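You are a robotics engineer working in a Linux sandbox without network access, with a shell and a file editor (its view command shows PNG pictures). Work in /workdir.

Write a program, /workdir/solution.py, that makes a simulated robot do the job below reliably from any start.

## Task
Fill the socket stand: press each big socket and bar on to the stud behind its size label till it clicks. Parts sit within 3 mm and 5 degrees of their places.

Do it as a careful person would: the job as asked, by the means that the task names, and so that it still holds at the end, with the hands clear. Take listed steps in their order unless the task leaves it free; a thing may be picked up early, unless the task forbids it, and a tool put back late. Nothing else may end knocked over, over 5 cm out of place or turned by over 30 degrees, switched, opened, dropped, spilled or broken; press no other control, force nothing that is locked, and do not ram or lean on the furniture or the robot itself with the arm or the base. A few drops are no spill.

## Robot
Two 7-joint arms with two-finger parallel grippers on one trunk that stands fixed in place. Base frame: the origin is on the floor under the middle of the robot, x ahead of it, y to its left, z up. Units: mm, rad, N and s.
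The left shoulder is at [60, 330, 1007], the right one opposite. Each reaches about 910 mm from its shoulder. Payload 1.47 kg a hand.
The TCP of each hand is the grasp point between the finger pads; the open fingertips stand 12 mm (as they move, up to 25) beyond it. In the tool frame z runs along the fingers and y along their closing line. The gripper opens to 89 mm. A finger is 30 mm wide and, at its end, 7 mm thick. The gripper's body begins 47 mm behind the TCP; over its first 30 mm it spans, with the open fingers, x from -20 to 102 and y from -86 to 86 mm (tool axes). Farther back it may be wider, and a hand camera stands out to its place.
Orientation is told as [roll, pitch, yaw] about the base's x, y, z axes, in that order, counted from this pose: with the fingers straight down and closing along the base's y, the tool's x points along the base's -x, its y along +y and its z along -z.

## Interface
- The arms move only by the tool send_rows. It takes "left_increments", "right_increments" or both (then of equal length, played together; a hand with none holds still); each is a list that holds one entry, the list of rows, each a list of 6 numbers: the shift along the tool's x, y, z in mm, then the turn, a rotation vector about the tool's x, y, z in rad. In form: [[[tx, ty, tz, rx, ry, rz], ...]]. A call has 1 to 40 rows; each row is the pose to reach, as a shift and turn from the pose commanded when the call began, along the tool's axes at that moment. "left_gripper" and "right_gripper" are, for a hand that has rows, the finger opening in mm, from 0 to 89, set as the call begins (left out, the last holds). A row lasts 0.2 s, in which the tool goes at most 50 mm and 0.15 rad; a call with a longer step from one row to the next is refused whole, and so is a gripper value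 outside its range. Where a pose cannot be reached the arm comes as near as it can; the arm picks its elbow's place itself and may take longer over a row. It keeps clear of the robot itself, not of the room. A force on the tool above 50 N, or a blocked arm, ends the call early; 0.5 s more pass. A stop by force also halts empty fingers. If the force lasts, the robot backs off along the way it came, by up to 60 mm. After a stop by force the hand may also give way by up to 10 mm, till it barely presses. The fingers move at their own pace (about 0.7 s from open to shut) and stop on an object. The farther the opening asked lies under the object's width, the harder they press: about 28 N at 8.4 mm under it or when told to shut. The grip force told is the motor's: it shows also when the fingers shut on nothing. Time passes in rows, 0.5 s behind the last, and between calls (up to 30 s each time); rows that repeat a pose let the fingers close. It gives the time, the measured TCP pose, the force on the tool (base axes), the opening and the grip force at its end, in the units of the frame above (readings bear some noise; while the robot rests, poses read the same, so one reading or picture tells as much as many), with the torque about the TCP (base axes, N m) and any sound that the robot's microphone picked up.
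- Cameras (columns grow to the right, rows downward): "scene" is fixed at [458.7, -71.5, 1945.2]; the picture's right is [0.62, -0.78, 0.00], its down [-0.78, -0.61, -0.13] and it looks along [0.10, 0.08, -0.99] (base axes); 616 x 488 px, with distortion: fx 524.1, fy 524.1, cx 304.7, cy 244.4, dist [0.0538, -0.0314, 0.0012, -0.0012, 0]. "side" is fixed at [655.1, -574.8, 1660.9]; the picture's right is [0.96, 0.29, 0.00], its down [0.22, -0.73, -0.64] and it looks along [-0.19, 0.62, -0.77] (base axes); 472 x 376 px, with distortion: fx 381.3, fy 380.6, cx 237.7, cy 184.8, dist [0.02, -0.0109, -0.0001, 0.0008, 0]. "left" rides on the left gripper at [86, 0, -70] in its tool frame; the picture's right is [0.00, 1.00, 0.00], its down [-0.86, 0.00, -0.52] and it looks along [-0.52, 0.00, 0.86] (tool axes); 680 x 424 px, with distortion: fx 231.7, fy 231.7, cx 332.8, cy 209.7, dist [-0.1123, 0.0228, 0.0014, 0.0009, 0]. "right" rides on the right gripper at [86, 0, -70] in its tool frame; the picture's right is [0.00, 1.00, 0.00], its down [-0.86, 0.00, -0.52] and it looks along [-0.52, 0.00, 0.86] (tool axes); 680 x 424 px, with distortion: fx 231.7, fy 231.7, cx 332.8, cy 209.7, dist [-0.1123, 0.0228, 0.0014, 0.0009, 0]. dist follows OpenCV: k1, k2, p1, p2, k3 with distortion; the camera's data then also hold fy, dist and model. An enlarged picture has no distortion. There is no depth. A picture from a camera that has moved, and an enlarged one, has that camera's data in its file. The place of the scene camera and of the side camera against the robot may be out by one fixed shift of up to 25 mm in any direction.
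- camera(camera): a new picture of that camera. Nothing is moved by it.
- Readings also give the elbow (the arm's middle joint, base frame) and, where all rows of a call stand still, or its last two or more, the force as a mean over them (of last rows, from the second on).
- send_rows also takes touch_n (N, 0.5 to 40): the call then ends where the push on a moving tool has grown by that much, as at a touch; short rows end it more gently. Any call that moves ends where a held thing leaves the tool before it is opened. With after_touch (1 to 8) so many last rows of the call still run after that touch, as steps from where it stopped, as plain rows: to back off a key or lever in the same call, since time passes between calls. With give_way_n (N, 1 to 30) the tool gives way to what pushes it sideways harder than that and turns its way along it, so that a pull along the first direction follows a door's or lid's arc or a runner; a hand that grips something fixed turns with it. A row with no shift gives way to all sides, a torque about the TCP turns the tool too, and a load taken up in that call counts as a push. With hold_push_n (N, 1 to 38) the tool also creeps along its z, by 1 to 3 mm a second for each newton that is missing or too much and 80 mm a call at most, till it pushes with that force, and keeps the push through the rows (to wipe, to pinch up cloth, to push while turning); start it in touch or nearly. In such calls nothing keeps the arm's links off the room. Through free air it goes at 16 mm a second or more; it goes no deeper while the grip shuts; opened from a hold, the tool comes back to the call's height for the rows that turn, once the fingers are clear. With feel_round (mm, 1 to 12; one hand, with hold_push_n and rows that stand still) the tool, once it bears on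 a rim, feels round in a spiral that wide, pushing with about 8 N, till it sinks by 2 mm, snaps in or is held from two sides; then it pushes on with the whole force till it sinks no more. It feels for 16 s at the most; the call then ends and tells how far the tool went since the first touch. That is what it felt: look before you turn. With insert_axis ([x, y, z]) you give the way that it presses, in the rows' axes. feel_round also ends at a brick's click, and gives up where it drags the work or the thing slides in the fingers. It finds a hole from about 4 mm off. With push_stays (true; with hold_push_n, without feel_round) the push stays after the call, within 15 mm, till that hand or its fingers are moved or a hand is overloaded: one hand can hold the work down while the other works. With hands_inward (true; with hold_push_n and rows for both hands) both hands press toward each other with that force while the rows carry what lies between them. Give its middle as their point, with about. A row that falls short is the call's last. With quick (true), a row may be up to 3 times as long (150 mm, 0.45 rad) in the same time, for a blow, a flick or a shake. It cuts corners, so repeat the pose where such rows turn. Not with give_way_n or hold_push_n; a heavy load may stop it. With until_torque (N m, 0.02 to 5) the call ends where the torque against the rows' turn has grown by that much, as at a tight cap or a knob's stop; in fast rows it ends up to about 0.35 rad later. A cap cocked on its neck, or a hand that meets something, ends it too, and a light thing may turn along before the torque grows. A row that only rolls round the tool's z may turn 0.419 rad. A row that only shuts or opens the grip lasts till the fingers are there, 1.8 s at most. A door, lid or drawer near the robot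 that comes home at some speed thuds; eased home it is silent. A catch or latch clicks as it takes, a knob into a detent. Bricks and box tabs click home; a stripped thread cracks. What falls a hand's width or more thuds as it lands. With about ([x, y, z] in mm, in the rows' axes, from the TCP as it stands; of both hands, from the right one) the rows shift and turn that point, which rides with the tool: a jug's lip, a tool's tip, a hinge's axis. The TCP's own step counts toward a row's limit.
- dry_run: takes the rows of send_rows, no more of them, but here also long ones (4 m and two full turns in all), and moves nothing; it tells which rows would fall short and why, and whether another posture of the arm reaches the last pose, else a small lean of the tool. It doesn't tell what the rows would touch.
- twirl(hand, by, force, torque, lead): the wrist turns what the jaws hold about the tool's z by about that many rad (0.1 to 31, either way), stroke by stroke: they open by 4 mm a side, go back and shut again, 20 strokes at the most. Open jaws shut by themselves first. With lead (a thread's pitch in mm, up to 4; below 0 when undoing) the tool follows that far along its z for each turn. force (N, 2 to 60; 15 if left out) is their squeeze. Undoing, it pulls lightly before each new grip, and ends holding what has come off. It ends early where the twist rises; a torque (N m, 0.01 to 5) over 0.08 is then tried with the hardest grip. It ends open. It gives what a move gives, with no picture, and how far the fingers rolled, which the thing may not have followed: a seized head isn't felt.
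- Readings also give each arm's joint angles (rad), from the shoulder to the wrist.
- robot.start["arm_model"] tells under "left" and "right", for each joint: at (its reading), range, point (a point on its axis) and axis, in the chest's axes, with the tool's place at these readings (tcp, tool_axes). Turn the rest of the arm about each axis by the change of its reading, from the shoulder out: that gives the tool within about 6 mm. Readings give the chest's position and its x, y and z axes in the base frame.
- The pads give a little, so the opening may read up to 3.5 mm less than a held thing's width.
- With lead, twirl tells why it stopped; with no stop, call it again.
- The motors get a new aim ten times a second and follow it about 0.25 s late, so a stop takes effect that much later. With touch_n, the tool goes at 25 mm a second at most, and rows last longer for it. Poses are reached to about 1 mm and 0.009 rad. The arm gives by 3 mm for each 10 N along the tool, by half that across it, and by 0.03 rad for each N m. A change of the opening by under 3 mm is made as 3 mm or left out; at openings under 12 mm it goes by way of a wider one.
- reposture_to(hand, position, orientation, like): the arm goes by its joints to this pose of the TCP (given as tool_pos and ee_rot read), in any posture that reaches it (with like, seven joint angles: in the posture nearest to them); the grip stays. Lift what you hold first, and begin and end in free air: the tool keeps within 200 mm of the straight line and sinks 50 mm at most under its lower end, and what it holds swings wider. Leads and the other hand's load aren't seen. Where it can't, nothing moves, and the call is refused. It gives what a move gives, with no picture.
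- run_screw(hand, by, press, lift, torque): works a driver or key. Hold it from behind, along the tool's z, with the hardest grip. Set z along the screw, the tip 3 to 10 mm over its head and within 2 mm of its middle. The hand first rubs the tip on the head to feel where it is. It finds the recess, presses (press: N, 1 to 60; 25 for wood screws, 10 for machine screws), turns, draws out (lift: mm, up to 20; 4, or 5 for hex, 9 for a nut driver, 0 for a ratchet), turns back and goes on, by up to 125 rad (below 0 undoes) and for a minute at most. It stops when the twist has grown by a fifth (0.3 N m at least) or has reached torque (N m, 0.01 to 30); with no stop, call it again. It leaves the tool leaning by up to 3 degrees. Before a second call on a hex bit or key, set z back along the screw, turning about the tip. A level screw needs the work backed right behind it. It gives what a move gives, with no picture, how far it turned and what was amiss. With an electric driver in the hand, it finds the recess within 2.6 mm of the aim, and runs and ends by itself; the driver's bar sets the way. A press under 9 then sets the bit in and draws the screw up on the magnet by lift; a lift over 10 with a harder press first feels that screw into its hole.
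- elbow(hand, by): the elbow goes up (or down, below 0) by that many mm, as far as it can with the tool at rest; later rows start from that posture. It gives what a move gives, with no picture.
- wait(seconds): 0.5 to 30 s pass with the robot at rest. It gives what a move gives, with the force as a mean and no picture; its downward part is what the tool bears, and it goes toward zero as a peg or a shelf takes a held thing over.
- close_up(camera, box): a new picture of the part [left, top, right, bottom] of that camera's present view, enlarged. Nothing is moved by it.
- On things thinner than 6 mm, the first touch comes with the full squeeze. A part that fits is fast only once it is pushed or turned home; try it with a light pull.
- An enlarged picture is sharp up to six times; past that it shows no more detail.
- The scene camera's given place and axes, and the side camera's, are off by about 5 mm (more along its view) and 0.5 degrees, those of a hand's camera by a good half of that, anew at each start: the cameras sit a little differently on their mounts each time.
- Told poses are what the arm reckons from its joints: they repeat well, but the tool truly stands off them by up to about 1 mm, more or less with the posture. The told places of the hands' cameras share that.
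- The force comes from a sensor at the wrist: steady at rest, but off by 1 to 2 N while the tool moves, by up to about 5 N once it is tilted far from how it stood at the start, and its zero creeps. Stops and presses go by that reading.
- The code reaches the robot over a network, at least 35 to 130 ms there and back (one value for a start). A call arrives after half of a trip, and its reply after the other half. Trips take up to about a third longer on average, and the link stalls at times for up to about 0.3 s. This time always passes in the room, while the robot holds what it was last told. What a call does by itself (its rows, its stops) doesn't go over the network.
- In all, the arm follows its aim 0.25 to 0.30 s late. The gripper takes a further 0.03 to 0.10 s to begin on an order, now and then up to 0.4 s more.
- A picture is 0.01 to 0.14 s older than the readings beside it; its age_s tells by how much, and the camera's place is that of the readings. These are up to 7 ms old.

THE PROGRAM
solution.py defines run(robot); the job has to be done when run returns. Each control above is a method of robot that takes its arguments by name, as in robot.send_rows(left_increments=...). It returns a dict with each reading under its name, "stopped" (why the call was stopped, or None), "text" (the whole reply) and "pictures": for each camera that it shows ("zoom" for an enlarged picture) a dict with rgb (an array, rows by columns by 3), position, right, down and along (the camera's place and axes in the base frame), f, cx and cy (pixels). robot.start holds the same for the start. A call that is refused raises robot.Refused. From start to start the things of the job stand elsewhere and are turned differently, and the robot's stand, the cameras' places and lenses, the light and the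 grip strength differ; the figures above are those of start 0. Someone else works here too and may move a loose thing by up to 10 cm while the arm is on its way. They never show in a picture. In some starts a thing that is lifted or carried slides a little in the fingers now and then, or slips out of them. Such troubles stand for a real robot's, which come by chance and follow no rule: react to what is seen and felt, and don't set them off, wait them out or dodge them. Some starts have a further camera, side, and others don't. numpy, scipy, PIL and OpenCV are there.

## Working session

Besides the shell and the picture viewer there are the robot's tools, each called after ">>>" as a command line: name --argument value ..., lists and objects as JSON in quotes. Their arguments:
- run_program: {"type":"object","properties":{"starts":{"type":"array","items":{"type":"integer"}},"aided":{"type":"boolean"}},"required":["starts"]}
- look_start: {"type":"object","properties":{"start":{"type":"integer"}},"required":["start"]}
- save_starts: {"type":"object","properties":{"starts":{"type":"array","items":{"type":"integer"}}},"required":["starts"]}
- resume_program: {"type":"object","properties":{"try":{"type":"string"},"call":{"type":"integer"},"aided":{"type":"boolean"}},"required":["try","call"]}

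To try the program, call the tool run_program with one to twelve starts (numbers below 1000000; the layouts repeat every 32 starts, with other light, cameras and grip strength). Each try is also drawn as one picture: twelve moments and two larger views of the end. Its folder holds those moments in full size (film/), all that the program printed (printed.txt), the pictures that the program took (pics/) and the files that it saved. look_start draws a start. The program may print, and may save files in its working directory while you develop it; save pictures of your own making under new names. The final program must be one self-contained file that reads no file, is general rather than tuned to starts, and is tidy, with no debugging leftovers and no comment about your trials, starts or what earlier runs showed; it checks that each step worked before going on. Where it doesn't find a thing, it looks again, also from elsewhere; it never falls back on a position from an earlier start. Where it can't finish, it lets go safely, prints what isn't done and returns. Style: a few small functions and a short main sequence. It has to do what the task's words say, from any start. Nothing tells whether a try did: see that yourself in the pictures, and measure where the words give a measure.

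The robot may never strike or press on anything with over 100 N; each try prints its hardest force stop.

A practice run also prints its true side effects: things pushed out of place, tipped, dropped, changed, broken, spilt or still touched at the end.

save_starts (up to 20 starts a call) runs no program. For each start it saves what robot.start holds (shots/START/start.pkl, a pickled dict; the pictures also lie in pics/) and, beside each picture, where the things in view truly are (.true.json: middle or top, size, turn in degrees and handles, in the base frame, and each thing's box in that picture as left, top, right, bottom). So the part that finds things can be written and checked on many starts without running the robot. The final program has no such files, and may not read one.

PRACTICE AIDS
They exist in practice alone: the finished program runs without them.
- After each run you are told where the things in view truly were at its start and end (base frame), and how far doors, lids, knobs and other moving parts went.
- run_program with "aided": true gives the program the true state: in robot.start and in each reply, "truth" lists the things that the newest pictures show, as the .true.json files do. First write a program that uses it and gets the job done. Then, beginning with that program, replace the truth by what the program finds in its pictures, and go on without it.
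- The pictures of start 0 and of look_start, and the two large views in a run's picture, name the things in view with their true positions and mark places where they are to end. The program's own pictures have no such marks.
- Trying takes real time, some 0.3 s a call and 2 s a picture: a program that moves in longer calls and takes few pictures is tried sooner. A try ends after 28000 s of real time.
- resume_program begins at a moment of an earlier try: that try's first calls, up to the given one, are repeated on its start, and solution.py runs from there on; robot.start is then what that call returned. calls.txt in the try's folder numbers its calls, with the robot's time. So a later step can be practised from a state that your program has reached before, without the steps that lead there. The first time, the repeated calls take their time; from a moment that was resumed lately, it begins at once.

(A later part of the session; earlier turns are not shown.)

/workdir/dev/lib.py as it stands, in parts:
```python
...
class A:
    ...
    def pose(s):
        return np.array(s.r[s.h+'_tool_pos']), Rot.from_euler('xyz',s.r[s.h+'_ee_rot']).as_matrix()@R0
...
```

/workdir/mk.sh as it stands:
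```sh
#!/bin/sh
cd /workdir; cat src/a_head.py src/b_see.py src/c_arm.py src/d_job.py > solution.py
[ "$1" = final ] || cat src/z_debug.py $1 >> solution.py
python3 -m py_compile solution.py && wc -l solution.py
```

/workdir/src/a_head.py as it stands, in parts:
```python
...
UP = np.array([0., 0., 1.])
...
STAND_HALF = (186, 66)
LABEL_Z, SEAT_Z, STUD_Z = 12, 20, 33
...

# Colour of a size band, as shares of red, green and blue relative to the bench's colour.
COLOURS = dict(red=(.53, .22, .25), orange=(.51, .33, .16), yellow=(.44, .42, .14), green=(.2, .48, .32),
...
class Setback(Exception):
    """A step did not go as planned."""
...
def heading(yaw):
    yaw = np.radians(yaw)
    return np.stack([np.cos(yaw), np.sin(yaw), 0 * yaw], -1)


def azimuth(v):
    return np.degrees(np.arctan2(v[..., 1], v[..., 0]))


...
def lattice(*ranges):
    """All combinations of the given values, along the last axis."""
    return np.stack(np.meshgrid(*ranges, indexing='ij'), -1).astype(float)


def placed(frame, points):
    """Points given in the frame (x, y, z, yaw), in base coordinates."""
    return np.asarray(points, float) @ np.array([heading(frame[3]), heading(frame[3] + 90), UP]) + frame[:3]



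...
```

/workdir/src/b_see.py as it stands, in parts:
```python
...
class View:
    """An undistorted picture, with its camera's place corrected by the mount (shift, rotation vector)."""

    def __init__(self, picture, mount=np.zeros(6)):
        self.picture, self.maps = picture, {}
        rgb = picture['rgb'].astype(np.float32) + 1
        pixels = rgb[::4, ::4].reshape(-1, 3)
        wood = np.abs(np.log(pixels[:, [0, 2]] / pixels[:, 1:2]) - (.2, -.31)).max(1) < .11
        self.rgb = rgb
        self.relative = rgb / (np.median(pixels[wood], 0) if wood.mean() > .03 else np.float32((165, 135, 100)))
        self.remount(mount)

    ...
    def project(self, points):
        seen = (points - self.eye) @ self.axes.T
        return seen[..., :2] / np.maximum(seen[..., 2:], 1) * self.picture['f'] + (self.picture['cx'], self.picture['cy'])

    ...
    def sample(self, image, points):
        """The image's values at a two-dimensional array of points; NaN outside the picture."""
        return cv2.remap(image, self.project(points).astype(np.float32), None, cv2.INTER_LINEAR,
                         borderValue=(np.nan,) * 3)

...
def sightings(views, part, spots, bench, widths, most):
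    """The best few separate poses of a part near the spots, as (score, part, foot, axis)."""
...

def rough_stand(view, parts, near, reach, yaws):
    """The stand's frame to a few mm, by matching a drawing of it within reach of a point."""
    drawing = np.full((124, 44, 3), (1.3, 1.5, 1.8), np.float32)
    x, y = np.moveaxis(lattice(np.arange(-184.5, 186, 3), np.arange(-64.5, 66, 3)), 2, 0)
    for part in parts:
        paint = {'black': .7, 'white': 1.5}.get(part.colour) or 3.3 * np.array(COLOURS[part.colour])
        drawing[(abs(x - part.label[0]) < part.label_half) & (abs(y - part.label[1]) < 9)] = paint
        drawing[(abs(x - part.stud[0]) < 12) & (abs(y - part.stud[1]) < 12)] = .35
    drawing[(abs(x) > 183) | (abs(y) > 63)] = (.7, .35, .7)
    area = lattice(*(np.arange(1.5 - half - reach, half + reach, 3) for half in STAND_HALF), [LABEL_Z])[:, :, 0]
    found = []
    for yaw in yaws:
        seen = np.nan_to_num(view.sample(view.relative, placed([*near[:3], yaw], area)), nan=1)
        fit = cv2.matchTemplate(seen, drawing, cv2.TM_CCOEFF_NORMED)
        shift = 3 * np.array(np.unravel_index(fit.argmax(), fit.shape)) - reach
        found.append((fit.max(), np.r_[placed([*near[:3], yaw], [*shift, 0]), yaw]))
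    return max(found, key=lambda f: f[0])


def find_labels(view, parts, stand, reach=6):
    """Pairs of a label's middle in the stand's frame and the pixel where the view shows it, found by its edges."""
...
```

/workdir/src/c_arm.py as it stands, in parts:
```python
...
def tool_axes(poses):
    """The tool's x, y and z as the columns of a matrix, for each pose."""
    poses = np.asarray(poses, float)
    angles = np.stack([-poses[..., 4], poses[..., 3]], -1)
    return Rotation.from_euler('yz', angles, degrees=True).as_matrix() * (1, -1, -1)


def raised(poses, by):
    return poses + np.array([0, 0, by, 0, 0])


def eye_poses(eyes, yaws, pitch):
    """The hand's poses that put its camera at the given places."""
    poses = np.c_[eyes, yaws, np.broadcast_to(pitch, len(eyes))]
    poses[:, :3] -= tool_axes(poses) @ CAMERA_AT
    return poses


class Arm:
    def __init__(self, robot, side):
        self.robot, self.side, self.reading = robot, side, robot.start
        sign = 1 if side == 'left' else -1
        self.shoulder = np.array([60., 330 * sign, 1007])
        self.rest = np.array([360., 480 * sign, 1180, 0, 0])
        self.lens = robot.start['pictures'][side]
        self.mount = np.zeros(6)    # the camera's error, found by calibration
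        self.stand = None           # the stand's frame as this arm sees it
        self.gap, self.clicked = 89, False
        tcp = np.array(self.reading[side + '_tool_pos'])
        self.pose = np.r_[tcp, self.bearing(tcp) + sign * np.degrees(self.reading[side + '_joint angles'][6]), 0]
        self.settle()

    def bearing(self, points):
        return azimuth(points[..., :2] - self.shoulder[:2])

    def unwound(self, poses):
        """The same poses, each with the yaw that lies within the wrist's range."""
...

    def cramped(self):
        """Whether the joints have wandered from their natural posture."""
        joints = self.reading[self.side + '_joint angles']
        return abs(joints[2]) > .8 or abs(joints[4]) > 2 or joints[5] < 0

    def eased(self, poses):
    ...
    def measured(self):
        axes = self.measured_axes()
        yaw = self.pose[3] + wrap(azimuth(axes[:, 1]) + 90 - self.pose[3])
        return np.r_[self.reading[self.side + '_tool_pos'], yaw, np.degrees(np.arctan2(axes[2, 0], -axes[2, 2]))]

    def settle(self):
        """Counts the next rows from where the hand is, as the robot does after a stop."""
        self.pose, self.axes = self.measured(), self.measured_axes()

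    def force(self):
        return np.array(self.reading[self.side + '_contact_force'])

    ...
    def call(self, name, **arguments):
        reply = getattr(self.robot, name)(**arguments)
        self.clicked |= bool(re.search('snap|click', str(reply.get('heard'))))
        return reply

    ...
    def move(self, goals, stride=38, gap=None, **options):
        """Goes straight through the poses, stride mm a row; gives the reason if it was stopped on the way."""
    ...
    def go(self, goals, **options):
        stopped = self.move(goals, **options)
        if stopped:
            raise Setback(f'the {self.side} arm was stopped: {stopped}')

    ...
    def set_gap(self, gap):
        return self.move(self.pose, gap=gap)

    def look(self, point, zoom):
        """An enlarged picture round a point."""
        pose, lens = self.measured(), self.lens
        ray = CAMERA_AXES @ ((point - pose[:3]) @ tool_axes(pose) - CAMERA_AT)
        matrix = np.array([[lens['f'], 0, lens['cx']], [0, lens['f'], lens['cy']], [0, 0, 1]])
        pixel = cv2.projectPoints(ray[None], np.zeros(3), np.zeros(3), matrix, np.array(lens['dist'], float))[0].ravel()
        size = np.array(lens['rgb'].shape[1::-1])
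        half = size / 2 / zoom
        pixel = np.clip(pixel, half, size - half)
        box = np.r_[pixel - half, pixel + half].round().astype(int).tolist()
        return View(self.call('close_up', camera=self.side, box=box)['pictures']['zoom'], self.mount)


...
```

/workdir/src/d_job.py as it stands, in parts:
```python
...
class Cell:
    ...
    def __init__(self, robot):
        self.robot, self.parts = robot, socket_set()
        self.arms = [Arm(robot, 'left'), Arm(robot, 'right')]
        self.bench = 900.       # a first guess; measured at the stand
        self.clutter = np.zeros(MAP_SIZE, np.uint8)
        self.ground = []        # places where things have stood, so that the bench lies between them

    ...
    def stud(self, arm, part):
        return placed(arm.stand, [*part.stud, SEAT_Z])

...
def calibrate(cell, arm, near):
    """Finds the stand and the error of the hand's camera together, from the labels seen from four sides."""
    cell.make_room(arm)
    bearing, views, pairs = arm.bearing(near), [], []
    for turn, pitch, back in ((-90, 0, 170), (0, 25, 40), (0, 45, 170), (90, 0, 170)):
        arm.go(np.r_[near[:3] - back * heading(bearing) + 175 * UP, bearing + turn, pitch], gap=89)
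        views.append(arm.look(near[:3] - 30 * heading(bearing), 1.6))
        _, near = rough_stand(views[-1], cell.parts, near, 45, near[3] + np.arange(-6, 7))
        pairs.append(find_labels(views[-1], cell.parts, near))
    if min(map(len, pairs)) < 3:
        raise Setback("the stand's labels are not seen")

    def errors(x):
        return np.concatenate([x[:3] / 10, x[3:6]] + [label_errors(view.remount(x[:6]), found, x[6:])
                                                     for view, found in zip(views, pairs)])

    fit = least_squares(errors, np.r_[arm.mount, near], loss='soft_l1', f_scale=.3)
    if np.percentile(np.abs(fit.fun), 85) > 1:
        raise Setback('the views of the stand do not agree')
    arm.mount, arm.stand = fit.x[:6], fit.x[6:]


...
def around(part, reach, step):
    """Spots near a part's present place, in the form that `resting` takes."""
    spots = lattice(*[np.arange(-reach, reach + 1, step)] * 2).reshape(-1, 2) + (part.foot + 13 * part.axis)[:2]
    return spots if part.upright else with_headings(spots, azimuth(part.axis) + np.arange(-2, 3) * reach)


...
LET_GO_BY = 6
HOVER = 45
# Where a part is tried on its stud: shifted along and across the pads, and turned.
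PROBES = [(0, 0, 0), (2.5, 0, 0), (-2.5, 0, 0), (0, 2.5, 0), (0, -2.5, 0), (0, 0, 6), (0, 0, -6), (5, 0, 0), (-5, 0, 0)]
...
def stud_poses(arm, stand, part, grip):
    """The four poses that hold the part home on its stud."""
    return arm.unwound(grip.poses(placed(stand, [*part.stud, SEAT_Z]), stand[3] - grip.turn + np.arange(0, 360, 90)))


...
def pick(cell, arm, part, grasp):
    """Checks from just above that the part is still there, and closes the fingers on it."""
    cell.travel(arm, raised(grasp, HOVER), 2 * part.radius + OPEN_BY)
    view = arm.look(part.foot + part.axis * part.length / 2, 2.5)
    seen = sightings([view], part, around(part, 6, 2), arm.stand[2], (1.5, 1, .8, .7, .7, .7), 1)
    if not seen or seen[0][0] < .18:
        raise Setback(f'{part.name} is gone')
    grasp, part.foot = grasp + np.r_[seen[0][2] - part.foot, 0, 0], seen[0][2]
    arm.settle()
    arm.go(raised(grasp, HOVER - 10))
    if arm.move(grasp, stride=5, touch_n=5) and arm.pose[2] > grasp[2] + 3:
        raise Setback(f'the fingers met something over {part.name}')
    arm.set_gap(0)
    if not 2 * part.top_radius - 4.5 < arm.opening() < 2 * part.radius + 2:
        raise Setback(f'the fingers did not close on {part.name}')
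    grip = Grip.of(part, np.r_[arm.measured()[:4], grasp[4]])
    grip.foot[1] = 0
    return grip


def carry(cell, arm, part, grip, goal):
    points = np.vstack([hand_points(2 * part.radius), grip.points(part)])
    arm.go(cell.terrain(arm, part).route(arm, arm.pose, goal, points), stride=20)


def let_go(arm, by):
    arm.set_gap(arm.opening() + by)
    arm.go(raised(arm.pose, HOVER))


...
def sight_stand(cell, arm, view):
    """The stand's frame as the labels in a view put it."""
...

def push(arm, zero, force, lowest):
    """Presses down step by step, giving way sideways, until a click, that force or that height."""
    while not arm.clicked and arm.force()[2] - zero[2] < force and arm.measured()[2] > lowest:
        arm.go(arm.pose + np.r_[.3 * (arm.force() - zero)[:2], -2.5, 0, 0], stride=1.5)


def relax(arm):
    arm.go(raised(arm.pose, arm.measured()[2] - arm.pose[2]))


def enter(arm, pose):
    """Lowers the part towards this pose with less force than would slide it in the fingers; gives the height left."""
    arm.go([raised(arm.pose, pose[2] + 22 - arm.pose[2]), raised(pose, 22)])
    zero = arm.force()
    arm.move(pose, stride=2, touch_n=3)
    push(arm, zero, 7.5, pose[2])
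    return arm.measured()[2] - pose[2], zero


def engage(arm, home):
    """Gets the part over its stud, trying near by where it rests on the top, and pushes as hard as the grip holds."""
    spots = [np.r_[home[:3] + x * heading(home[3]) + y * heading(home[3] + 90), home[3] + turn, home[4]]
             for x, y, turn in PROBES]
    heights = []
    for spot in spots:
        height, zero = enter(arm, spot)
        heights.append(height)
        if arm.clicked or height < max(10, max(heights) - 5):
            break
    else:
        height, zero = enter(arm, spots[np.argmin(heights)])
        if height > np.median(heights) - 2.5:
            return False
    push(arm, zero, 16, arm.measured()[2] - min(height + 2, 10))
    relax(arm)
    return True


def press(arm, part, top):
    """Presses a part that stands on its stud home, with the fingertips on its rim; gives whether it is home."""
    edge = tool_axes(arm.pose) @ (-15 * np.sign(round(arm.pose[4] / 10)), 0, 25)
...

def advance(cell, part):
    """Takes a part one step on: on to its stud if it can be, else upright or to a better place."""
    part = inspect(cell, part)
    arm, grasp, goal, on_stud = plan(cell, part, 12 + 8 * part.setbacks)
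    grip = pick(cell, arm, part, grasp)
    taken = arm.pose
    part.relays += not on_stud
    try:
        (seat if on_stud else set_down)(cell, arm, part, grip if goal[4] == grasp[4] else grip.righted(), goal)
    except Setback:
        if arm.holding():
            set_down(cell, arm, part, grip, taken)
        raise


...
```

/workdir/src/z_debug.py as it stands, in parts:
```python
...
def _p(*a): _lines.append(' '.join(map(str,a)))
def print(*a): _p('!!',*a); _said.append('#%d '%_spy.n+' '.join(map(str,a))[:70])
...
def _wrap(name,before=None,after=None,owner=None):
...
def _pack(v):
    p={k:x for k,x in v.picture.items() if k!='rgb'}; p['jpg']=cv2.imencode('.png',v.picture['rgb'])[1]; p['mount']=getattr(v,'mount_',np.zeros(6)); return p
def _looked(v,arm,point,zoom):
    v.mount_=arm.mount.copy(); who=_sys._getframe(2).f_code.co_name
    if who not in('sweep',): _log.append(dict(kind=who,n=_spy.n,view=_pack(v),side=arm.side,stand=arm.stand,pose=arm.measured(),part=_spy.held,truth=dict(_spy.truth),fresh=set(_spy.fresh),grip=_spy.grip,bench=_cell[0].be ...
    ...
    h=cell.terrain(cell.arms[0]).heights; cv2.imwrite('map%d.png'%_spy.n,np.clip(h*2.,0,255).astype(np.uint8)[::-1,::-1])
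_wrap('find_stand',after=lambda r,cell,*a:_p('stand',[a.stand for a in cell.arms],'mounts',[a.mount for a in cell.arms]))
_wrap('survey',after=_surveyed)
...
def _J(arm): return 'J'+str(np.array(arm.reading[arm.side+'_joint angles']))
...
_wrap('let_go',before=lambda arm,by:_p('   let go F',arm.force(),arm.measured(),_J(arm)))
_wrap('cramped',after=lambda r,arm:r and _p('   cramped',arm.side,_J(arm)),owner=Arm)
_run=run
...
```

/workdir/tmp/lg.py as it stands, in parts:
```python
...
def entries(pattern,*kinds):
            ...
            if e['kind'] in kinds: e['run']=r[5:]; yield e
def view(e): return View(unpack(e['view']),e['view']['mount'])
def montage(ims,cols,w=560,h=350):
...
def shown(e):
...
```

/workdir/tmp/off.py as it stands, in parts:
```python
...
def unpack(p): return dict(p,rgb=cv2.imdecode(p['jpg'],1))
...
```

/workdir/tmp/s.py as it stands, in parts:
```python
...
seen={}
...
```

>>> run_program --starts '[0]'

```text
start 0: the program crashed; ended at 36 s after 20 calls; force stops 0; side effects: none; picture: runs/016_start0/film.png
truly, at the start (base frame, mm): socket stand middle [626.0, 72.0, 916.0], turned -84.0 degrees; short ten millimetre socket middle [589.0, 294.0, 919.0], turned -76.0 degrees; short twelve millimetre socket middle [553.0, 392.0, 919.0], turned -72.0 degrees; short thirteen millimetre socket middle [621.0, -245.0, 919.0], turned -71.0 degrees; short fourteen millimetre socket middle [574.0, -182.0, 911.0], turned 74.0 degrees; short fifteen millimetre socket middle [493.0, -142.0, 919.0], turned -128.0 degrees; short seventeen millimetre socket middle [675.0, -254.0, 919.0], turned -133.0 degrees; short nineteen millimetre socket middle [518.0, 304.0, 919.0], turned -95.0 degrees; short twenty-two millimetre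 socket middle [611.0, 349.0, 919.0], turned -86.0 degrees; deep thirteen millimetre socket middle [652.0, -185.0, 938.0], turned -87.0 degrees; deep seventeen millimetre socket middle [688.0, 326.0, 938.0], turned -91.0 degrees; deep nineteen millimetre socket middle [561.0, 450.0, 913.0], turned -49.0 degrees; deep twenty-one millimetre socket middle [644.0, 300.0, 938.0], turned -84.0 degrees; deep twenty-four millimetre socket middle [681.0, 430.0, 938.0], turned -94.0 degrees; short half-inch bar middle [762.0, -290.0, 937.0], turned -75.0 degrees; long half-inch bar middle [572.0, -272.0, 962.0], turned -64.0 degrees
truly, at the end (base frame, mm): socket stand middle [626.0, 72.0, 916.0], turned -84.0 degrees; short ten millimetre socket middle [589.0, 294.0, 919.0], turned -76.0 degrees; short twelve millimetre socket middle [553.0, 392.0, 919.0], turned -72.0 degrees; short thirteen millimetre socket middle [621.0, -245.0, 919.0], turned -71.0 degrees; short fourteen millimetre socket middle [574.0, -182.0, 911.0], turned 74.0 degrees; short fifteen millimetre socket middle [493.0, -142.0, 919.0], turned -128.0 degrees; short seventeen millimetre socket middle [675.0, -254.0, 919.0], turned -133.0 degrees; short nineteen millimetre socket middle [518.0, 304.0, 919.0], turned -95.0 degrees; short twenty-two millimetre socket middle [611.0, 349.0, 919.0], turned -86.0 degrees; deep thirteen millimetre socket middle [652.0, -185.0, 938.0], turned -87.0 degrees; deep seventeen millimetre socket middle [688.0, 326.0, 938.0], turned -91.0 degrees; deep nineteen millimetre socket middle [561.0, 450.0, 913.0], turned -49.0 degrees; deep twenty-one millimetre socket middle [644.0, 300.0, 938.0], turned -84.0 degrees; deep twenty-four millimetre socket middle [681.0,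 430.0, 938.0], turned -94.0 degrees; short half-inch bar middle [762.0, -290.0, 937.0], turned -75.0 degrees; long half-inch bar middle [572.0, -272.0, 962.0], turned -64.0 degrees
start [ 1.2 -0.6 -0.4  1.9 -0.2  1.8 -2.4] el [  35. -447. 1279.] t 0.0
parked [ 0.2 -0.5 -0.4  1.8 -0.2  1.8 -0.3] el [ -23. -367. 1291.] t 8.0
  elbow d=0.7 [-0.1 -0.4 -0.2  1.8 -0.1  1.7 -0.4] el [ -13. -334. 1295.] t 9.2
repost [ 1.6 -0.6 -1.   1.7 -0.5  1.8  0.7] el [ 111. -467. 1266.] t 12.1
  elbow d=0.8 [ 0.8 -0.3 -0.5  1.8 -0.1  1.6  0.3] el [  54. -371. 1302.] t 13.6
  elbow d=0.4 [ 0.8 -0.3 -0.5  1.8 -0.1  1.6  0.3] el [  54. -372. 1302.] t 14.5
out [ 0.5  0.5 -0.6  1.   0.3  1.7 -0. ] el [ 241. -269. 1236.] t 16.7
  elbow d=0.2 [ 0.5  0.5 -0.6  1.   0.3  1.7  0. ] el [ 241. -271. 1236.] t 18.1
repost [ 0.9 -0.3 -0.5  1.8 -0.1  1.6  0.3] el [  56. -377. 1301.] t 19.9
  elbow d=0.2 [ 0.9 -0.3 -0.5  1.8 -0.1  1.6  0.3] el [  56. -377. 1301.] t 20.8
  elbow d=0.1 [ 0.9 -0.3 -0.5  1.8 -0.1  1.6  0.3] el [  56. -377. 1301.] t 21.7
out [ 0.5  0.6 -0.6  1.   0.3  1.7 -0. ] el [ 243. -265. 1233.] t 23.9
  elbow d=0.3 [ 0.4  0.5 -0.4  1.   0.2  1.7  0. ] el [ 241. -279. 1237.] t 25.0
repost [ 1.7 -0.6 -1.   1.7 -0.5  1.8  0.7] el [ 117. -472. 1263.] t 27.3
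  elbow d=0.3 [ 1.1 -0.3 -0.7  1.8 -0.2  1.6  0.4] el [  63. -394. 1298.] t 28.7
  elbow d=0.2 [ 0.6 -0.2 -0.3  1.8 -0.1  1.6  0.3] el [  49. -356. 1303.] t 30.0
out [ 0.4  0.5 -0.4  1.   0.2  1.7  0. ] el [ 241. -282. 1238.] t 32.2
  elbow d=0.9 [ 0.4  0.5 -0.4  1.   0.2  1.7  0. ] el [ 241. -282. 1239.] t 33.1
natural [-0.2 -0.4 -0.2  1.8 -0.1  1.7 -0.4] el [ -11. -324. 1296.] t 35.8
Traceback (most recent call last):
  File "solution.py", line 1077, in run
    arm.go(eye_poses([(x, -y * 90, 1240)], [0], pitch)[0])
           ~~~~~~~~~^^^^^^^^^^^^^^^^^^^^^^^^^^^^^^^^^^
  File "solution.py", line 361, in eye_poses
    poses[:, :3] -= tool_axes(poses) @ CAMERA_AT
numpy._core._exceptions._UFuncOutputCastingError: Cannot cast ufunc 'subtract' output from dtype('float64') to dtype('int64') with casting rule 'same_kind'
```

```bash
cd /workdir && cat > tmp/s2.py <<'E'
import sys; sys.path.insert(0,'tmp'); from lg import *
ims=[]
for e in entries('015_start2','pick','inspect'):
    if 330<e['n']<340 or 710<e['n']<720 or 560<e['n']<570:
        name='bar 75' if 560<e['n']<570 else '13'
        t=e['truth'][name]; print(e['kind'],e['n'],t['centre'],t['tilt'],t['yaw'],e['pose'].round(1))
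        v=view(e); im=shown(e); c=v.project(np.array(t['centre'],float)); cv2.circle(im,tuple(np.int32(c)),4,(0,0,255),-1); ims.append(im)
        if name=='13':
            p=PARTS[name]; p.axis=heading(59.); p.foot=np.array(t['centre'])-19*p.axis
            for s in sightings([v],p,around(p,6,2),e['stand'][2],(1.5,1,.8,.7,.7,.7),1): print('   ',s[0],s[2]+19*s[3]-t['centre'],azimuth(s[3]))
montage(ims,3,480,300)
E
python3 tmp/s2.py; ls runs/015_start2/pics | wc -l;  ls runs/015_start2/pics | grep -E "^(33[5-9]|34[01])" 
```

```text
inspect 334 [495.0, -257.0, 911.0] 90 59.0 [ 449.7 -332.2 1094.1   -0.1   27.3]
    0.396132347266837 [-0.5 -1.  -1.3] 58.72338353284581
pick 337 [495.0, -257.0, 911.0] 90 59.0 [ 497.7 -249.9  975.3   58.7  -30.4]
    0.27785440647079684 [-3.1 -7.6 -1.3] 60.76848385464252
inspect 562 [681.0, -251.0, 910.0] 94 115.0 [ 632.4 -325.6 1087.6    0.6   41.5]
pick 567 [681.0, -251.0, 910.0] 94 115.0 [ 679.1 -247.1  972.2  -65.2   60.4]
inspect 714 [494.0, -257.0, 911.0] 90 -42.0 [ 447.3 -331.7 1093.9   -0.2   27.6]
    0.39974995701860566 [-0.4 -1.4 -1.3] 49.80957652452401
pick 717 [494.0, -257.0, 911.0] 90 -42.0 [ 500.2 -249.9  977.    50.1  -29.8]
    0.2653778906573388 [-4.1 -7.3 -1.3] 51.57826063418119
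640
338_zoom.json
338_zoom.png
341_zoom.json
341_zoom.png
```

View /workdir/tmp/m.png

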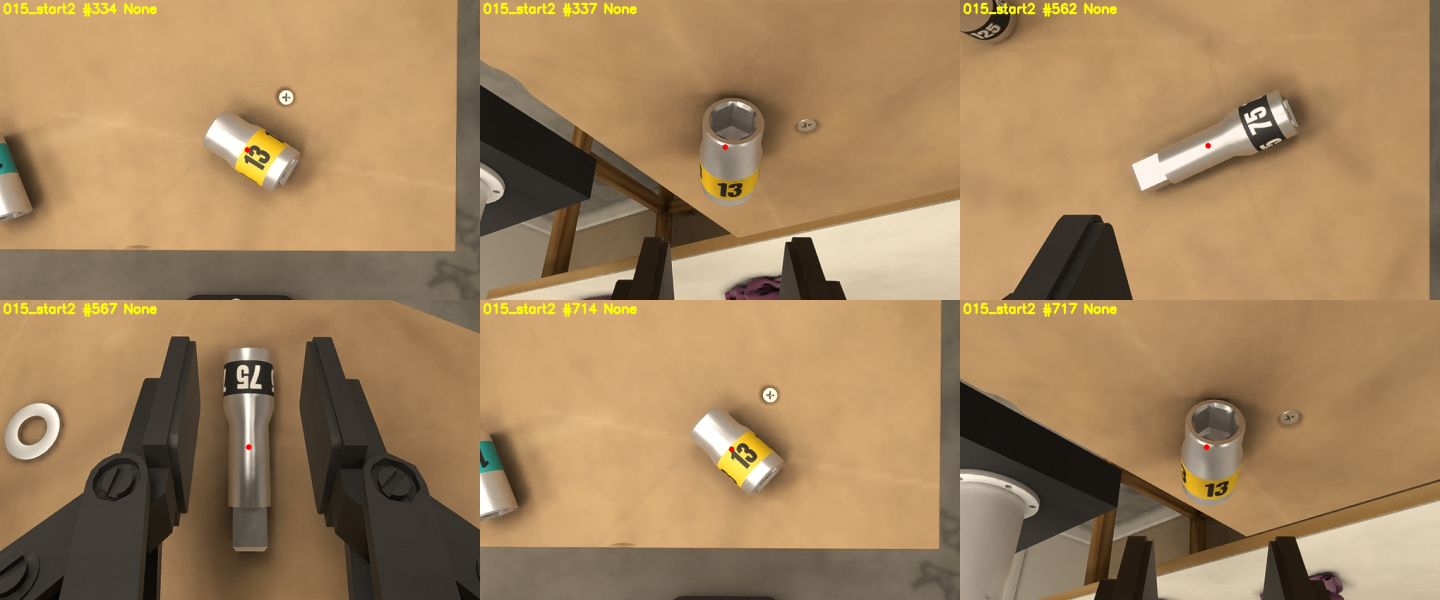

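```bash
cd /workdir && sed -n '212,218p;248,275p' runs/015_start1/dbg.txt | grep -v truth | cut -c1-170; echo; sed -n '208,216p;300,309p;350,358p;377,384p' runs/015_start5/dbg.txt | cut -c1-170
```

```text
   cramped left J[-2.5  0.6  2.4  1.8 -0.4  1.8 -0. ]
   seen bar 75 [699.4 -91.4 899.2]  err [-0.6 -0.4 -0.3] yaw 0.5 tilt 0
   plan right [699.4 -91.4 963.2  45.   10. ] -> [580.4  73.3 983.1  74.5  10. ] STUD
   picked #421 gap 16.5 off [ 0.1 -0.   0.3  0.2  0.2] INHAND [ 1.4 -0.4  1.4] t0 y-2 J[ 0.3  0.6  0.1  1.2  0.   1.1 -0.4]
      #422 [ 688.1  -77.1 1016.3] F [-0.1  0.7  0. ] gap 0.0 stopped in row 5 (right hand): the held thing left the tool; the commanded pose is now the measured one 
!! the right arm was stopped: stopped in row 5 (right hand): the held thing left the tool; the commanded pose is now the measured one
survey #463 t=736: bar 75; bar 125;
== bar 75 #538 t=838
   seen bar 75 [700.8 -94.4 899.2]  err [-1.2 -0.4 -0.3] yaw 2.0 tilt 0
   plan right [700.8 -94.4 963.2  40.   10. ] -> [580.4  73.3 983.1  75.   10. ] STUD
   picked #548 gap 16.5 off [ 0.1  0.   0.3 -0.1 -0. ] INHAND [1.4 0.4 1.4] t0 y-2 J[ 0.6  0.7 -0.4  1.2  0.4  1.2 -0.5]
      #549 [ 689.   -79.1 1016.4] F [0.2 0.6 0.4] gap 0.0 stopped in row 5 (right hand): the held thing left the tool; the commanded pose is now the measured one 
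!! the right arm was stopped: stopped in row 5 (right hand): the held thing left the tool; the commanded pose is now the measured one
   cramped right J[ 1.1 -0.6 -1.   1.9 -0.6  1.3  0.2]
survey #590 t=907: bar 75; bar 125?;
   SURVEY MISS bar 125 [582.0, 24.0, 983.0] 0
== bar 75 #590 t=907
   cramped left J[ 0.8 -0.4 -0.8  1.9 -0.3  1.2 -0. ]
   seen bar 75 [700.2 -96.4 899.2]  err [-0.8 -0.4 -0.3] yaw -1.5 tilt 0
   cramped right J[ 1.2 -0.4 -1.   2.2 -0.6  0.5  0.4]
   plan right [700.2 -96.4 963.2  15.   10. ] -> [580.4  73.3 983.1  74.5  10. ] STUD
   picked #602 gap 16.5 off [0.2 0.4 0.1 0.1 0. ] INHAND [ 1.8 -0.5  1.4] t0 y0 J[ 0.9  0.8 -0.8  1.2  0.6  1.2 -0.2]
   stand [-1.3 -1.3  0.  -0. ] labels 1 off [ 0.5  0.2  0.4 -0.1  0. ] INHAND [0.8 0.  1.1] t0 y0 J[ 1.   0.6 -0.6  1.2  0.5  1.3 -0.9]
      #607 [579.7  72.4 995.6] F [-0.6  0.2  3.4] gap 16.5  
      #608 [579.7  72.4 995.6] F [-0.8  0.   6.7] gap 16.5  
   enter h 12.4 F [-0.7 -0.7  7.6] False TRUE [ 2.3 -3.5 12.5] t0 y0
      #611 [579.7  74.7 995.6] F [-0.4  0.4  3.3] gap 16.5  

== 24 deep #469 t=747
   seen 24 deep [680.9 408.6 899.3]  err [-0.1 -1.4 -0.2] yaw 1.0 tilt 0
   cramped left J[ 1.2 -0.2 -1.   2.  -0.3  0.7  0.2]
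   plan left [680.9 408.6 977.3 -35.   10. ] -> [604.4 -32.9 997.  -58.5  10. ] STUD
   picked #480 gap 32.0 off [ 0.1 -0.4 -0.2 -0.3  0.3] INHAND [-0.7  0.   1.5] t0 y-1 J[ 2.2 -0.8 -2.   1.5 -0.6  1.2 -0.4]
      #482 SHORT ['left hand out of reach, approached as far as the arm can: row 9 (row 9: joint 1 at its end (1 is at the shoulder); short by 17.0 mm and 0.017 rad)'] [3
   let go F [-0.2 -0.3 -2.9] [681.8 409.2 976.6 -35.1  10.2] J[ 2.1 -1.1 -1.5  1.4 -1.1  1.5 -0.2]
!! the left arm was stopped: out of reach
   cramped left J[ 2.1 -1.1 -1.5  1.3 -1.   1.6 -0.2]
   let go F [1.1 0.8 0.8] [598.4 168.1 997.   46.8  20.2] J[ 1.   0.7 -0.5  1.1  0.4  1.  -0.3]
== 24 deep #665 t=1070
   seen 24 deep [680.4 407.4 899.3]  err [-0.6 -1.6 -0.2] yaw 0.5 tilt 0
   cramped left J[ 1.  -1.1 -1.   2.4 -1.3  1.   0.9]
   plan left [680.4 407.4 977.3 -35.   10. ] -> [604.4 -32.9 997.  -58.   10. ] STUD
   picked #677 gap 32.0 off [ 0.1 -0.  -0.1  0.1  0.2] INHAND [-0.1 -0.3  1.5] t0 y0 J[ 2.1 -1.  -1.6  1.4 -1.   1.4 -0.2]
      #679 SHORT ['left hand out of reach, approached as far as the arm can: row 9 (row 9: joint 1 at its end (1 is at the shoulder); short by 19.0 mm and 0.017 rad)'] [3
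      #681 [ 679.7  404.8 1005.3] F [-0.1  0.3 -0.8] gap 0.0 stopped in row 10 (left hand): the held thing left the tool; the commanded pose is now the measured one 
!! the left arm was stopped: stopped in row 10 (left hand): the held thing left the tool; the commanded pose is now the measured one
   cramped left J[ 2.1 -1.1 -1.5  1.4 -1.1  1.6 -0.2]
== 24 deep #824 t=1310
   cramped left J[ 1.6 -1.2 -0.9  1.8 -1.2  1.8  0.5]
   seen 24 deep [680.  407.9 899.3]  err [-1.  -2.1 -0.2] yaw 0.0 tilt 0
   cramped left J[ 1.4 -1.5 -0.9  2.4 -1.6  1.5  0.9]
   plan left [680.  407.9 977.3  30.   10. ] -> [604.4 -32.9 997.  -59.5  10. ] STUD
   picked #836 gap 32.0 off [ 0.2  0.   0.6 -0.   0.2] INHAND [0.7 0.1 1.5] t1 y0 J[ 2.1 -1.1 -1.5  1.4 -1.3  1.6  1. ]
      #838 SHORT ['left hand out of reach, approached as far as the arm can: row 9 (row 9: joint 1 at its end (1 is at the shoulder); short by 21.0 mm and 0.07 rad)'] [3.
      #840 [ 680.9  408.9 1079.9] F [-0.4  0.1 -1. ] gap 0.0 stopped in row 4 (left hand): the held thing left the tool; the commanded pose is now the measured one thud
!! the left arm was stopped: stopped in row 4 (left hand): the held thing left the tool; the commanded pose is now the measured one
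   seen 24 deep [639.5 338.6 899.3]  err [-0.5 -1.4 -0.2] yaw 0.0 tilt 0
   cramped left J[ 1.  -0.8 -1.   2.2 -1.   1.   0.7]
   plan left [639.5 338.6 977.3  10.   10. ] -> [604.4 -32.9 997.  -56.5  10. ] STUD
   picked #955 gap 32.0 off [-0.4  0.1 -0.   0.2  0. ] INHAND [ 0.7 -0.1  1.5] t1 y-1 J[ 2.1 -0.5 -1.9  1.7 -0.6  1.1  0.6]
      #957 SHORT ['left hand out of reach, approached as far as the arm can: row 5 (row 5: joint 1 at its end (1 is at the shoulder); short by 18.0 mm and 0.052 rad)'] [3
   let go F [-0.4  0.5 -3.1] [640.9 337.5 976.8   9.6   9.8] J[ 2.1 -0.9 -1.6  1.7 -1.   1.4  0.8]
!! the left arm was stopped: out of reach
   cramped left J[ 2.1 -0.9 -1.5  1.6 -1.   1.5  0.7]
```

```bash
cd /workdir && cp -r src src_v015 && python3 - <<'E'
import re
def sub(f,a,b,n=1):
    s=open(f).read(); assert s.count(a)>=1,(f,a); open(f,'w').write(s.replace(a,b) if n==0 else s.replace(a,b,n))
B,C,D,A='src/b_see.py','src/c_arm.py','src/d_job.py','src/a_head.py'
# bench colour per camera
sub(A,"# Colour of a size band","WOOD = np.float32((165, 135, 100))     # the bench's colour, until a camera has measured it\n# Colour of a size band")
sub(B,"""    def __init__(self, picture, mount=np.zeros(6)):
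        self.picture, self.maps = picture, {}
        rgb = picture['rgb'].astype(np.float32) + 1
        pixels = rgb[::4, ::4].reshape(-1, 3)
        wood = np.abs(np.log(pixels[:, [0, 2]] / pixels[:, 1:2]) - (.2, -.31)).max(1) < .11
        self.rgb = rgb
        self.relative = rgb / (np.median(pixels[wood], 0) if wood.mean() > .03 else np.float32((165, 135, 100)))
""","""    def __init__(self, picture, mount=np.zeros(6), wood=WOOD):
        self.picture, self.maps = picture, {}
        self.rgb = picture['rgb'].astype(np.float32) + 1
        pixels = self.rgb[::4, ::4].reshape(-1, 3)
        bare = np.ptp(np.log(pixels / wood), axis=1) < .13
        self.relative = self.rgb / (np.median(pixels[bare], 0) if bare.mean() > .03 else wood)
""")
sub(B,"def rough_stand(",'''def bench_colour(views, stand):
    """The bench's colour in these views, taken from round the stand."""
    patch = lattice(np.arange(-260, 261, 8), np.arange(-80, 111, 8), [0])[:, :, 0]
    outside = (np.abs(patch[..., :2]) > np.array(STAND_HALF) + 12).any(-1)
    return np.nanmedian(np.vstack([view.sample(view.rgb, placed(stand, patch))[outside] for view in views]), 0)


def rough_stand(''')
sub(C,"        self.stand = None           # the stand","        self.wood = WOOD\n        self.stand = None           # the stand")
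sub(C,"['pictures']['zoom'], self.mount)","['pictures']['zoom'], self.mount, self.wood)")
# elbow
sub(C,'''    def cramped(self):
        """Whether the joints have wandered from their natural posture."""
        joints = self.reading[self.side + '_joint angles']
        return abs(joints[2]) > .8 or abs(joints[4]) > 2 or joints[5] < 0
''','''    def joints(self):
        return self.reading[self.side + '_joint angles']

    def cramped(self):
        """Whether the joints have wandered from their natural posture."""
        return abs(self.joints()[2]) > 1 or abs(self.joints()[4]) > 2 or self.joints()[5] < 0

    def lift_elbow(self):
        """Brings the elbow back up where it has swung aside."""
        for limit in (.45, .6, .75):
            if abs(self.joints()[2]) > limit:
                self.reading = self.call('elbow', hand=self.side, by=150)
                self.settle()
''')
sub(C,"np.degrees(self.reading[side + '_joint angles'][6])","np.degrees(self.joints()[6])")
sub(C,"""                self.settle()
                return stopped
        return None
""","""                self.settle()
                return stopped
            if stride > 10 and len(poses) > 3:
                self.lift_elbow()
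        return None
""")
sub(C,"poses = np.c_[eyes, yaws, np.broadcast_to(pitch, len(eyes))]","poses = np.c_[eyes, yaws, np.full(len(eyes), pitch, float)]")
sub(D,"""        pairs.append(find_labels(views[-1], cell.parts, near))
    if min(""","""        frames.append(near)
    arm.wood = bench_colour(views, near)
    views = [View(view.picture, arm.mount, arm.wood) for view in views]
    pairs = [find_labels(view, cell.parts, frame) for view, frame in zip(views, frames)]
    if min(""")
sub(D,"bearing, views, pairs = arm.bearing(near), [], []","bearing, views, frames = arm.bearing(near), [], []")
# hover: refine only upright parts
sub(D,"""    grasp, part.foot = grasp + np.r_[seen[0][2] - part.foot, 0, 0], seen[0][2]
""","""    if part.upright:
        grasp, part.foot = grasp + np.r_[seen[0][2] - part.foot, 0, 0], seen[0][2]
""")
open(D,'w').write(open(D).read()) if 0 else None
s=open(D).read(); i=s.index('def push('); j=s.index('def advance(')
s=s[:i]+'''def push(arm, zero, force, lowest):
    """Presses down step by step, giving way sideways, until a click, that force or that height."""
    while not arm.clicked and arm.force()[2] - zero[2] < force and arm.measured()[2] > lowest:
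        if arm.move(arm.pose + np.r_[.3 * (arm.force() - zero)[:2], -2.5, 0, 0], stride=1.5):
            break


def relax(arm):
    arm.move(raised(arm.pose, arm.measured()[2] - arm.pose[2]))


def enter(arm, pose):
    """Lowers the part towards this pose with less force than would slide it in the fingers; gives the height left.

    A part that hangs on the stud's chamfer is turned to and fro until its square drops in.
    """
    arm.go([raised(arm.pose, pose[2] + 22 - arm.pose[2]), raised(pose, 22)])
    zero = arm.force()
    arm.move(pose, stride=2, touch_n=3)
    push(arm, zero, 7.5, pose[2])
    for turn in (4, -4, 8, -8, 0):
        if not arm.clicked and HANGS[0] < arm.measured()[2] - pose[2] < HANGS[1]:
            arm.go(np.r_[arm.pose[:3], pose[3] + turn, pose[4]])
            push(arm, zero, 7.5, pose[2])
    return arm.measured()[2] - pose[2], zero


def engage(arm, home):
    """Gets the part over its stud, trying near by where it rests on the top, and pushes as hard as the grip holds."""
    spots = [np.r_[home[:3] + x * heading(home[3]) + y * heading(home[3] + 90), home[3] + turn, home[4]]
             for x, y, turn in PROBES]
    heights = []
    for spot in spots:
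        height, zero = enter(arm, spot)
        heights.append(height)
        if arm.clicked or height < max(HANGS[1], max(heights) - 5):
            break
    else:
        height, zero = enter(arm, spots[np.argmin(heights)])
        if height > np.median(heights) - 2.5:
            return False
    push(arm, zero, 21, arm.measured()[2] - min(height + 2, 10))
    relax(arm)
    return True


def press(arm, part, top):
    """Presses on the rim of a part that stands on its stud, with the fingertips; gives how far it stays up."""
    edge = tool_axes(arm.pose) @ (-15 * np.sign(round(arm.pose[4] / 10)), 0, 25)
    home = np.r_[top - edge, arm.pose[3:]]
    arm.set_gap(max(2 * part.rim - 9, 3))
    arm.settle()
    arm.go(raised(home, 15))
    zero = arm.force()
    arm.move(raised(home, -4), stride=2, touch_n=3)
    push(arm, zero, 32, home[2] - 4)
    height = arm.measured()[2] - home[2]
    relax(arm)
    arm.move(raised(home, 15), gap=2 * part.radius + LET_GO_BY)
    return height


def seat(cell, arm, part, grip, home):
    carry(cell, arm, part, grip, raised(home, 30))
    stand = sight_stand(cell, arm, arm.look(cell.stud(arm, part) + 25 * UP, 1.7))
    home = min(stud_poses(arm, stand, part, grip), key=lambda pose: abs(pose[3] - home[3]))
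    arm.settle()
    arm.clicked = False
    if not engage(arm, home):
        arm.go(raised(arm.pose, 25), stride=5)
        raise Setback(f'{part.name} does not go on its stud')
    let_go(arm, LET_GO_BY)
    height = 0 if arm.clicked else press(arm, part, placed(stand, [*part.stud, SEAT_Z + part.length]))
    part.seated = arm.clicked or abs(height) < 1
    if not part.seated:
        raise Setback(f'{part.name} did not click')


'''+s[j:]
s=s.replace("# Where a part is tried","HANGS = (6.5, 10.5)     # this far above home, a part has found its stud but is turned against it\n# Where a part is tried")
open(D,'w').write(s)
sub('src/z_debug.py',"p['mount']=getattr(v,'mount_',np.zeros(6)); return p","p['mount']=getattr(v,'mount_',np.zeros(6)); p['wood']=getattr(v,'wood_',WOOD); return p")
sub('src/z_debug.py',"v.mount_=arm.mount.copy();","v.mount_=arm.mount.copy(); v.wood_=arm.wood;")
sub('src/z_debug.py',"'mounts',[a.mount for a in cell.arms]","'mounts',[a.mount for a in cell.arms],'wood',[a.wood for a in cell.arms]")
sub('src/z_debug.py',"_wrap('cramped'","_wrap('lift_elbow',before=lambda arm:abs(arm.joints()[2])>.8 and _p('   elbow',arm.side,_J(arm),arm.pose),after=lambda r,arm:abs(arm.joints()[2])>.7 and _p('   elbow ->',_J(arm)),owner=Arm)\n_wrap('cramped'")
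sub('tmp/lg.py',"View(unpack(e['view']),e['view']['mount'])","View(unpack(e['view']),e['view']['mount'],e['view'].get('wood',WOOD))")
E
./mk.sh; cat tmp/off.py; cat tmp/sv2.py | head -50; cat tmp/plan32.py
```

```text
1196 solution.py
import sys,pickle,time,types
sys.path.insert(0,'.')
exec(''.join(open('src/%s.py'%n).read() for n in ('a_head','b_see','c_arm','d_job')))
np.set_printoptions(precision=1,suppress=True,linewidth=200)
NAMES=['short ten','short twelve','short thirteen','short fourteen','short fifteen','short seventeen','short nineteen','short twenty-two','deep thirteen','deep seventeen','deep nineteen','deep twenty-one','deep twenty-four','short half-inch bar','long half-inch bar']
def unpack(p): return dict(p,rgb=cv2.imdecode(p['jpg'],1))
def mkcell():
    r=types.SimpleNamespace(start=pickle.load(open('shots/0/start.pkl','rb'))); c=Cell(r); c.make_room=lambda a=None:None
    for a in c.arms: a.reaches=lambda g:True; a.pose=a.rest.copy()
    return c
if __name__=='__main__':
  for s in map(int,sys.argv[1:]):
    d=pickle.load(open('runs/011_start%d/data.pkl'%s,'rb')); c=mkcell()
    for a in c.arms: a.stand=d['stand_'+a.side]-[0,0,12,0]
    [p.update(rgb=p['rgb'][:int(p['cy']+.15*p['f'])]) for p in d['survey']]; t0=time.time()
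    survey(c,[View(p,d['mount_'+p['side']]) for p in d['survey']]); print('survey',time.time()-t0,[p.name for p in c.parts if p.foot is None])
    t0=time.time(); h=c.terrain(c.arms[0]).heights; print('terrain',time.time()-t0); cv2.imwrite('tmp/a.png',np.dstack([np.clip(h*2.,0,255).astype(np.uint8)]*2+[c.bare*60+h])[::-1,::-1])
    for p,n in zip(c.parts,NAMES): p.yaw=d['truth'][n]['yaw']
    for _ in range(40):
        if not c.waiting(): break
        p=min(c.waiting(),key=lambda part:(part.setbacks,part.length//50,not part.upright)); t0=time.time()
        try: arm,g,grip,goal,on=plan(c,p,12+8*p.setbacks)
        except Blocked as e: print(e); p.setbacks+=1; continue
        print('%8s'%p.name,' ' if p.upright else 'L',arm.side,g,goal,on,'%.1fs'%(time.time()-t0))
        if on: p.seated=True
        else:
            turn=Rotation.from_euler('z',goal[3],degrees=True); p.foot,p.axis=goal[:3]+turn.apply(grip.foot),turn.apply(grip.axis); p.relays+=1; p.yaw=goal[3]+grip.turn
import sys; sys.path.insert(0,'tmp'); from off import *
import off
def check(c,views,truth,tag):
    rec=[]; orig=off.sightings
    def spy(*a):
        r=orig(*a); rec.extend(r); return r
    off.sightings=spy; t0=time.time(); off.survey(c,views); off.sightings=orig; line=[]; got=[p for p in c.waiting() if p.foot is not None]
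    for p in c.waiting():
        t=truth.get(p.name) or truth[NAMES[c.parts.index(p)]]
        if p.foot is None: line.append('%s MISSING'%p.name); continue
        e=np.linalg.norm(p.foot+p.axis*p.length/2-t['centre']); v0=[v for v,q,f,a in rec if f is p.foot][0]
        other=max([v for v,q,f,a in rec if q is p and np.linalg.norm(f-p.foot)>8 and not any(overlap((p,f,a),(r,r.foot,r.axis)) for r in got if r is not p)],default=0)
        rival=max([(v,q.name) for v,q,f,a in rec if q is not p and overlap((q,f,a),(p,p.foot,p.axis))],default=(0,''))
        if p.name=='22' or e>3 or v0<.3 or rival[0]>v0*.9 or other>.7*v0: line.append('%s%s %.2f/%.2f/%.2f(%s) e%.1f%s'%(p.name,'' if p.upright else 'L',v0,other,rival[0],rival[1],e,' BAD' if e>4 else ''))
    print(tag,'%.0fs'%(time.time()-t0),' | '.join(line),flush=True)
for s in sys.argv[1:]:
    if s.isdigit():
        d=pickle.load(open('runs/011_start%s/data.pkl'%s,'rb')); c=mkcell()
        for a in c.arms: a.stand=d['stand_'+a.side]-[0,0,12,0]
        [p.update(rgb=p['rgb'][:int(p['cy']+.15*p['f'])]) for p in d['survey']]
        check(c,[View(p,d['mount_'+p['side']]) for p in d['survey']],d['truth'],s)
    else:
        for e in pickle.load(open(s+'/log.pkl','rb')):
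            if e['kind']!='survey': continue
            c=mkcell(); c.bench=e['bench']
            for a,st in zip(c.arms,e['stands']): a.stand=st
            for p,x in zip(c.parts,e['seated']): p.seated=x
            check(c,[View(unpack(p),p['mount'] if 'mount' in p else e['mounts'][k<9]) for k,p in enumerate(e['views'])],e['truth'],s[5:])
import sys,json,glob; sys.path.insert(0,'tmp'); from off import *
def truth(s):
    seen={}
    for f in glob.glob('shots/%d/pics/*.true.json'%s):
        for t in json.load(open(f))['things']: seen[t['name'].replace(' millimetre socket','')]=t
    return seen
def setup(s):
    T=truth(s); c=mkcell(); st=T['socket stand']
    for a in c.arms:
        a.stand=np.r_[st['centre'][:2],900,st['yaw']]
        a.reaches=(lambda a:lambda g:np.isfinite(a.strain(a.steps(g,40,10)[-1:])).all() and (np.linalg.norm(a.wrist(np.vstack([np.linspace(p,q,10) for p,q in zip(g,g[1:])]))-a.shoulder,axis=1)<648).all())(a)
    c.ground=[stand_corners(a.stand)[:,:2]]
    for p,n in zip(c.parts,NAMES):
        t=T[n]; p.axis=UP if t['tilt']<45 else heading(t['yaw']); p.foot=np.array(t['centre'])-p.axis*p.length/2; p.yaw=t['yaw']; c.ground.append(core(p,p.foot,p.axis)[:,:2])
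    return c
if __name__=='__main__':
  verbose=len(sys.argv)==2
  for s in map(int,sys.argv[1:]):
    c=setup(s); line=[]; t0=time.time(); n=0; rng=np.random.default_rng(s)
    for _ in range(45):
        known=[p for p in c.waiting() if p.setbacks<4]
        if not known: break
        p=min(known,key=lambda part:(part.setbacks,part.length//50,not part.upright))
        try: arm,g,goal,on=plan(c,p,12+8*p.setbacks); grip=Grip.of(p,g); grip=grip if g[4]==goal[4] else grip.righted()
        except Blocked as e: line.append('B:'+p.name); p.setbacks+=1; continue
        n+=1
        if verbose: print('%8s'%p.name,' ' if p.upright else 'L',arm.side,g,goal,on)
        if on:
            p.seated=True
            if abs(g[4])>=20: line.append('%s@%d'%(p.name,g[4]))
        else:
            turn=Rotation.from_euler('z',goal[3],degrees=True); was=p.upright; p.foot,p.axis=goal[:3]+turn.apply(grip.foot),turn.apply(grip.axis); p.relays+=1; p.yaw=goal[3]+grip.turn+(0 if was else rng.uniform(0,90))
            line.append(('relay ' if was else 'up%d '%g[4] if p.upright else 'lay ')+p.name)
    print(s,n,'%.0fs'%(time.time()-t0),', '.join(line),'LEFT '+str([p.name for p in c.waiting()]) if c.waiting() else '',flush=True)
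```

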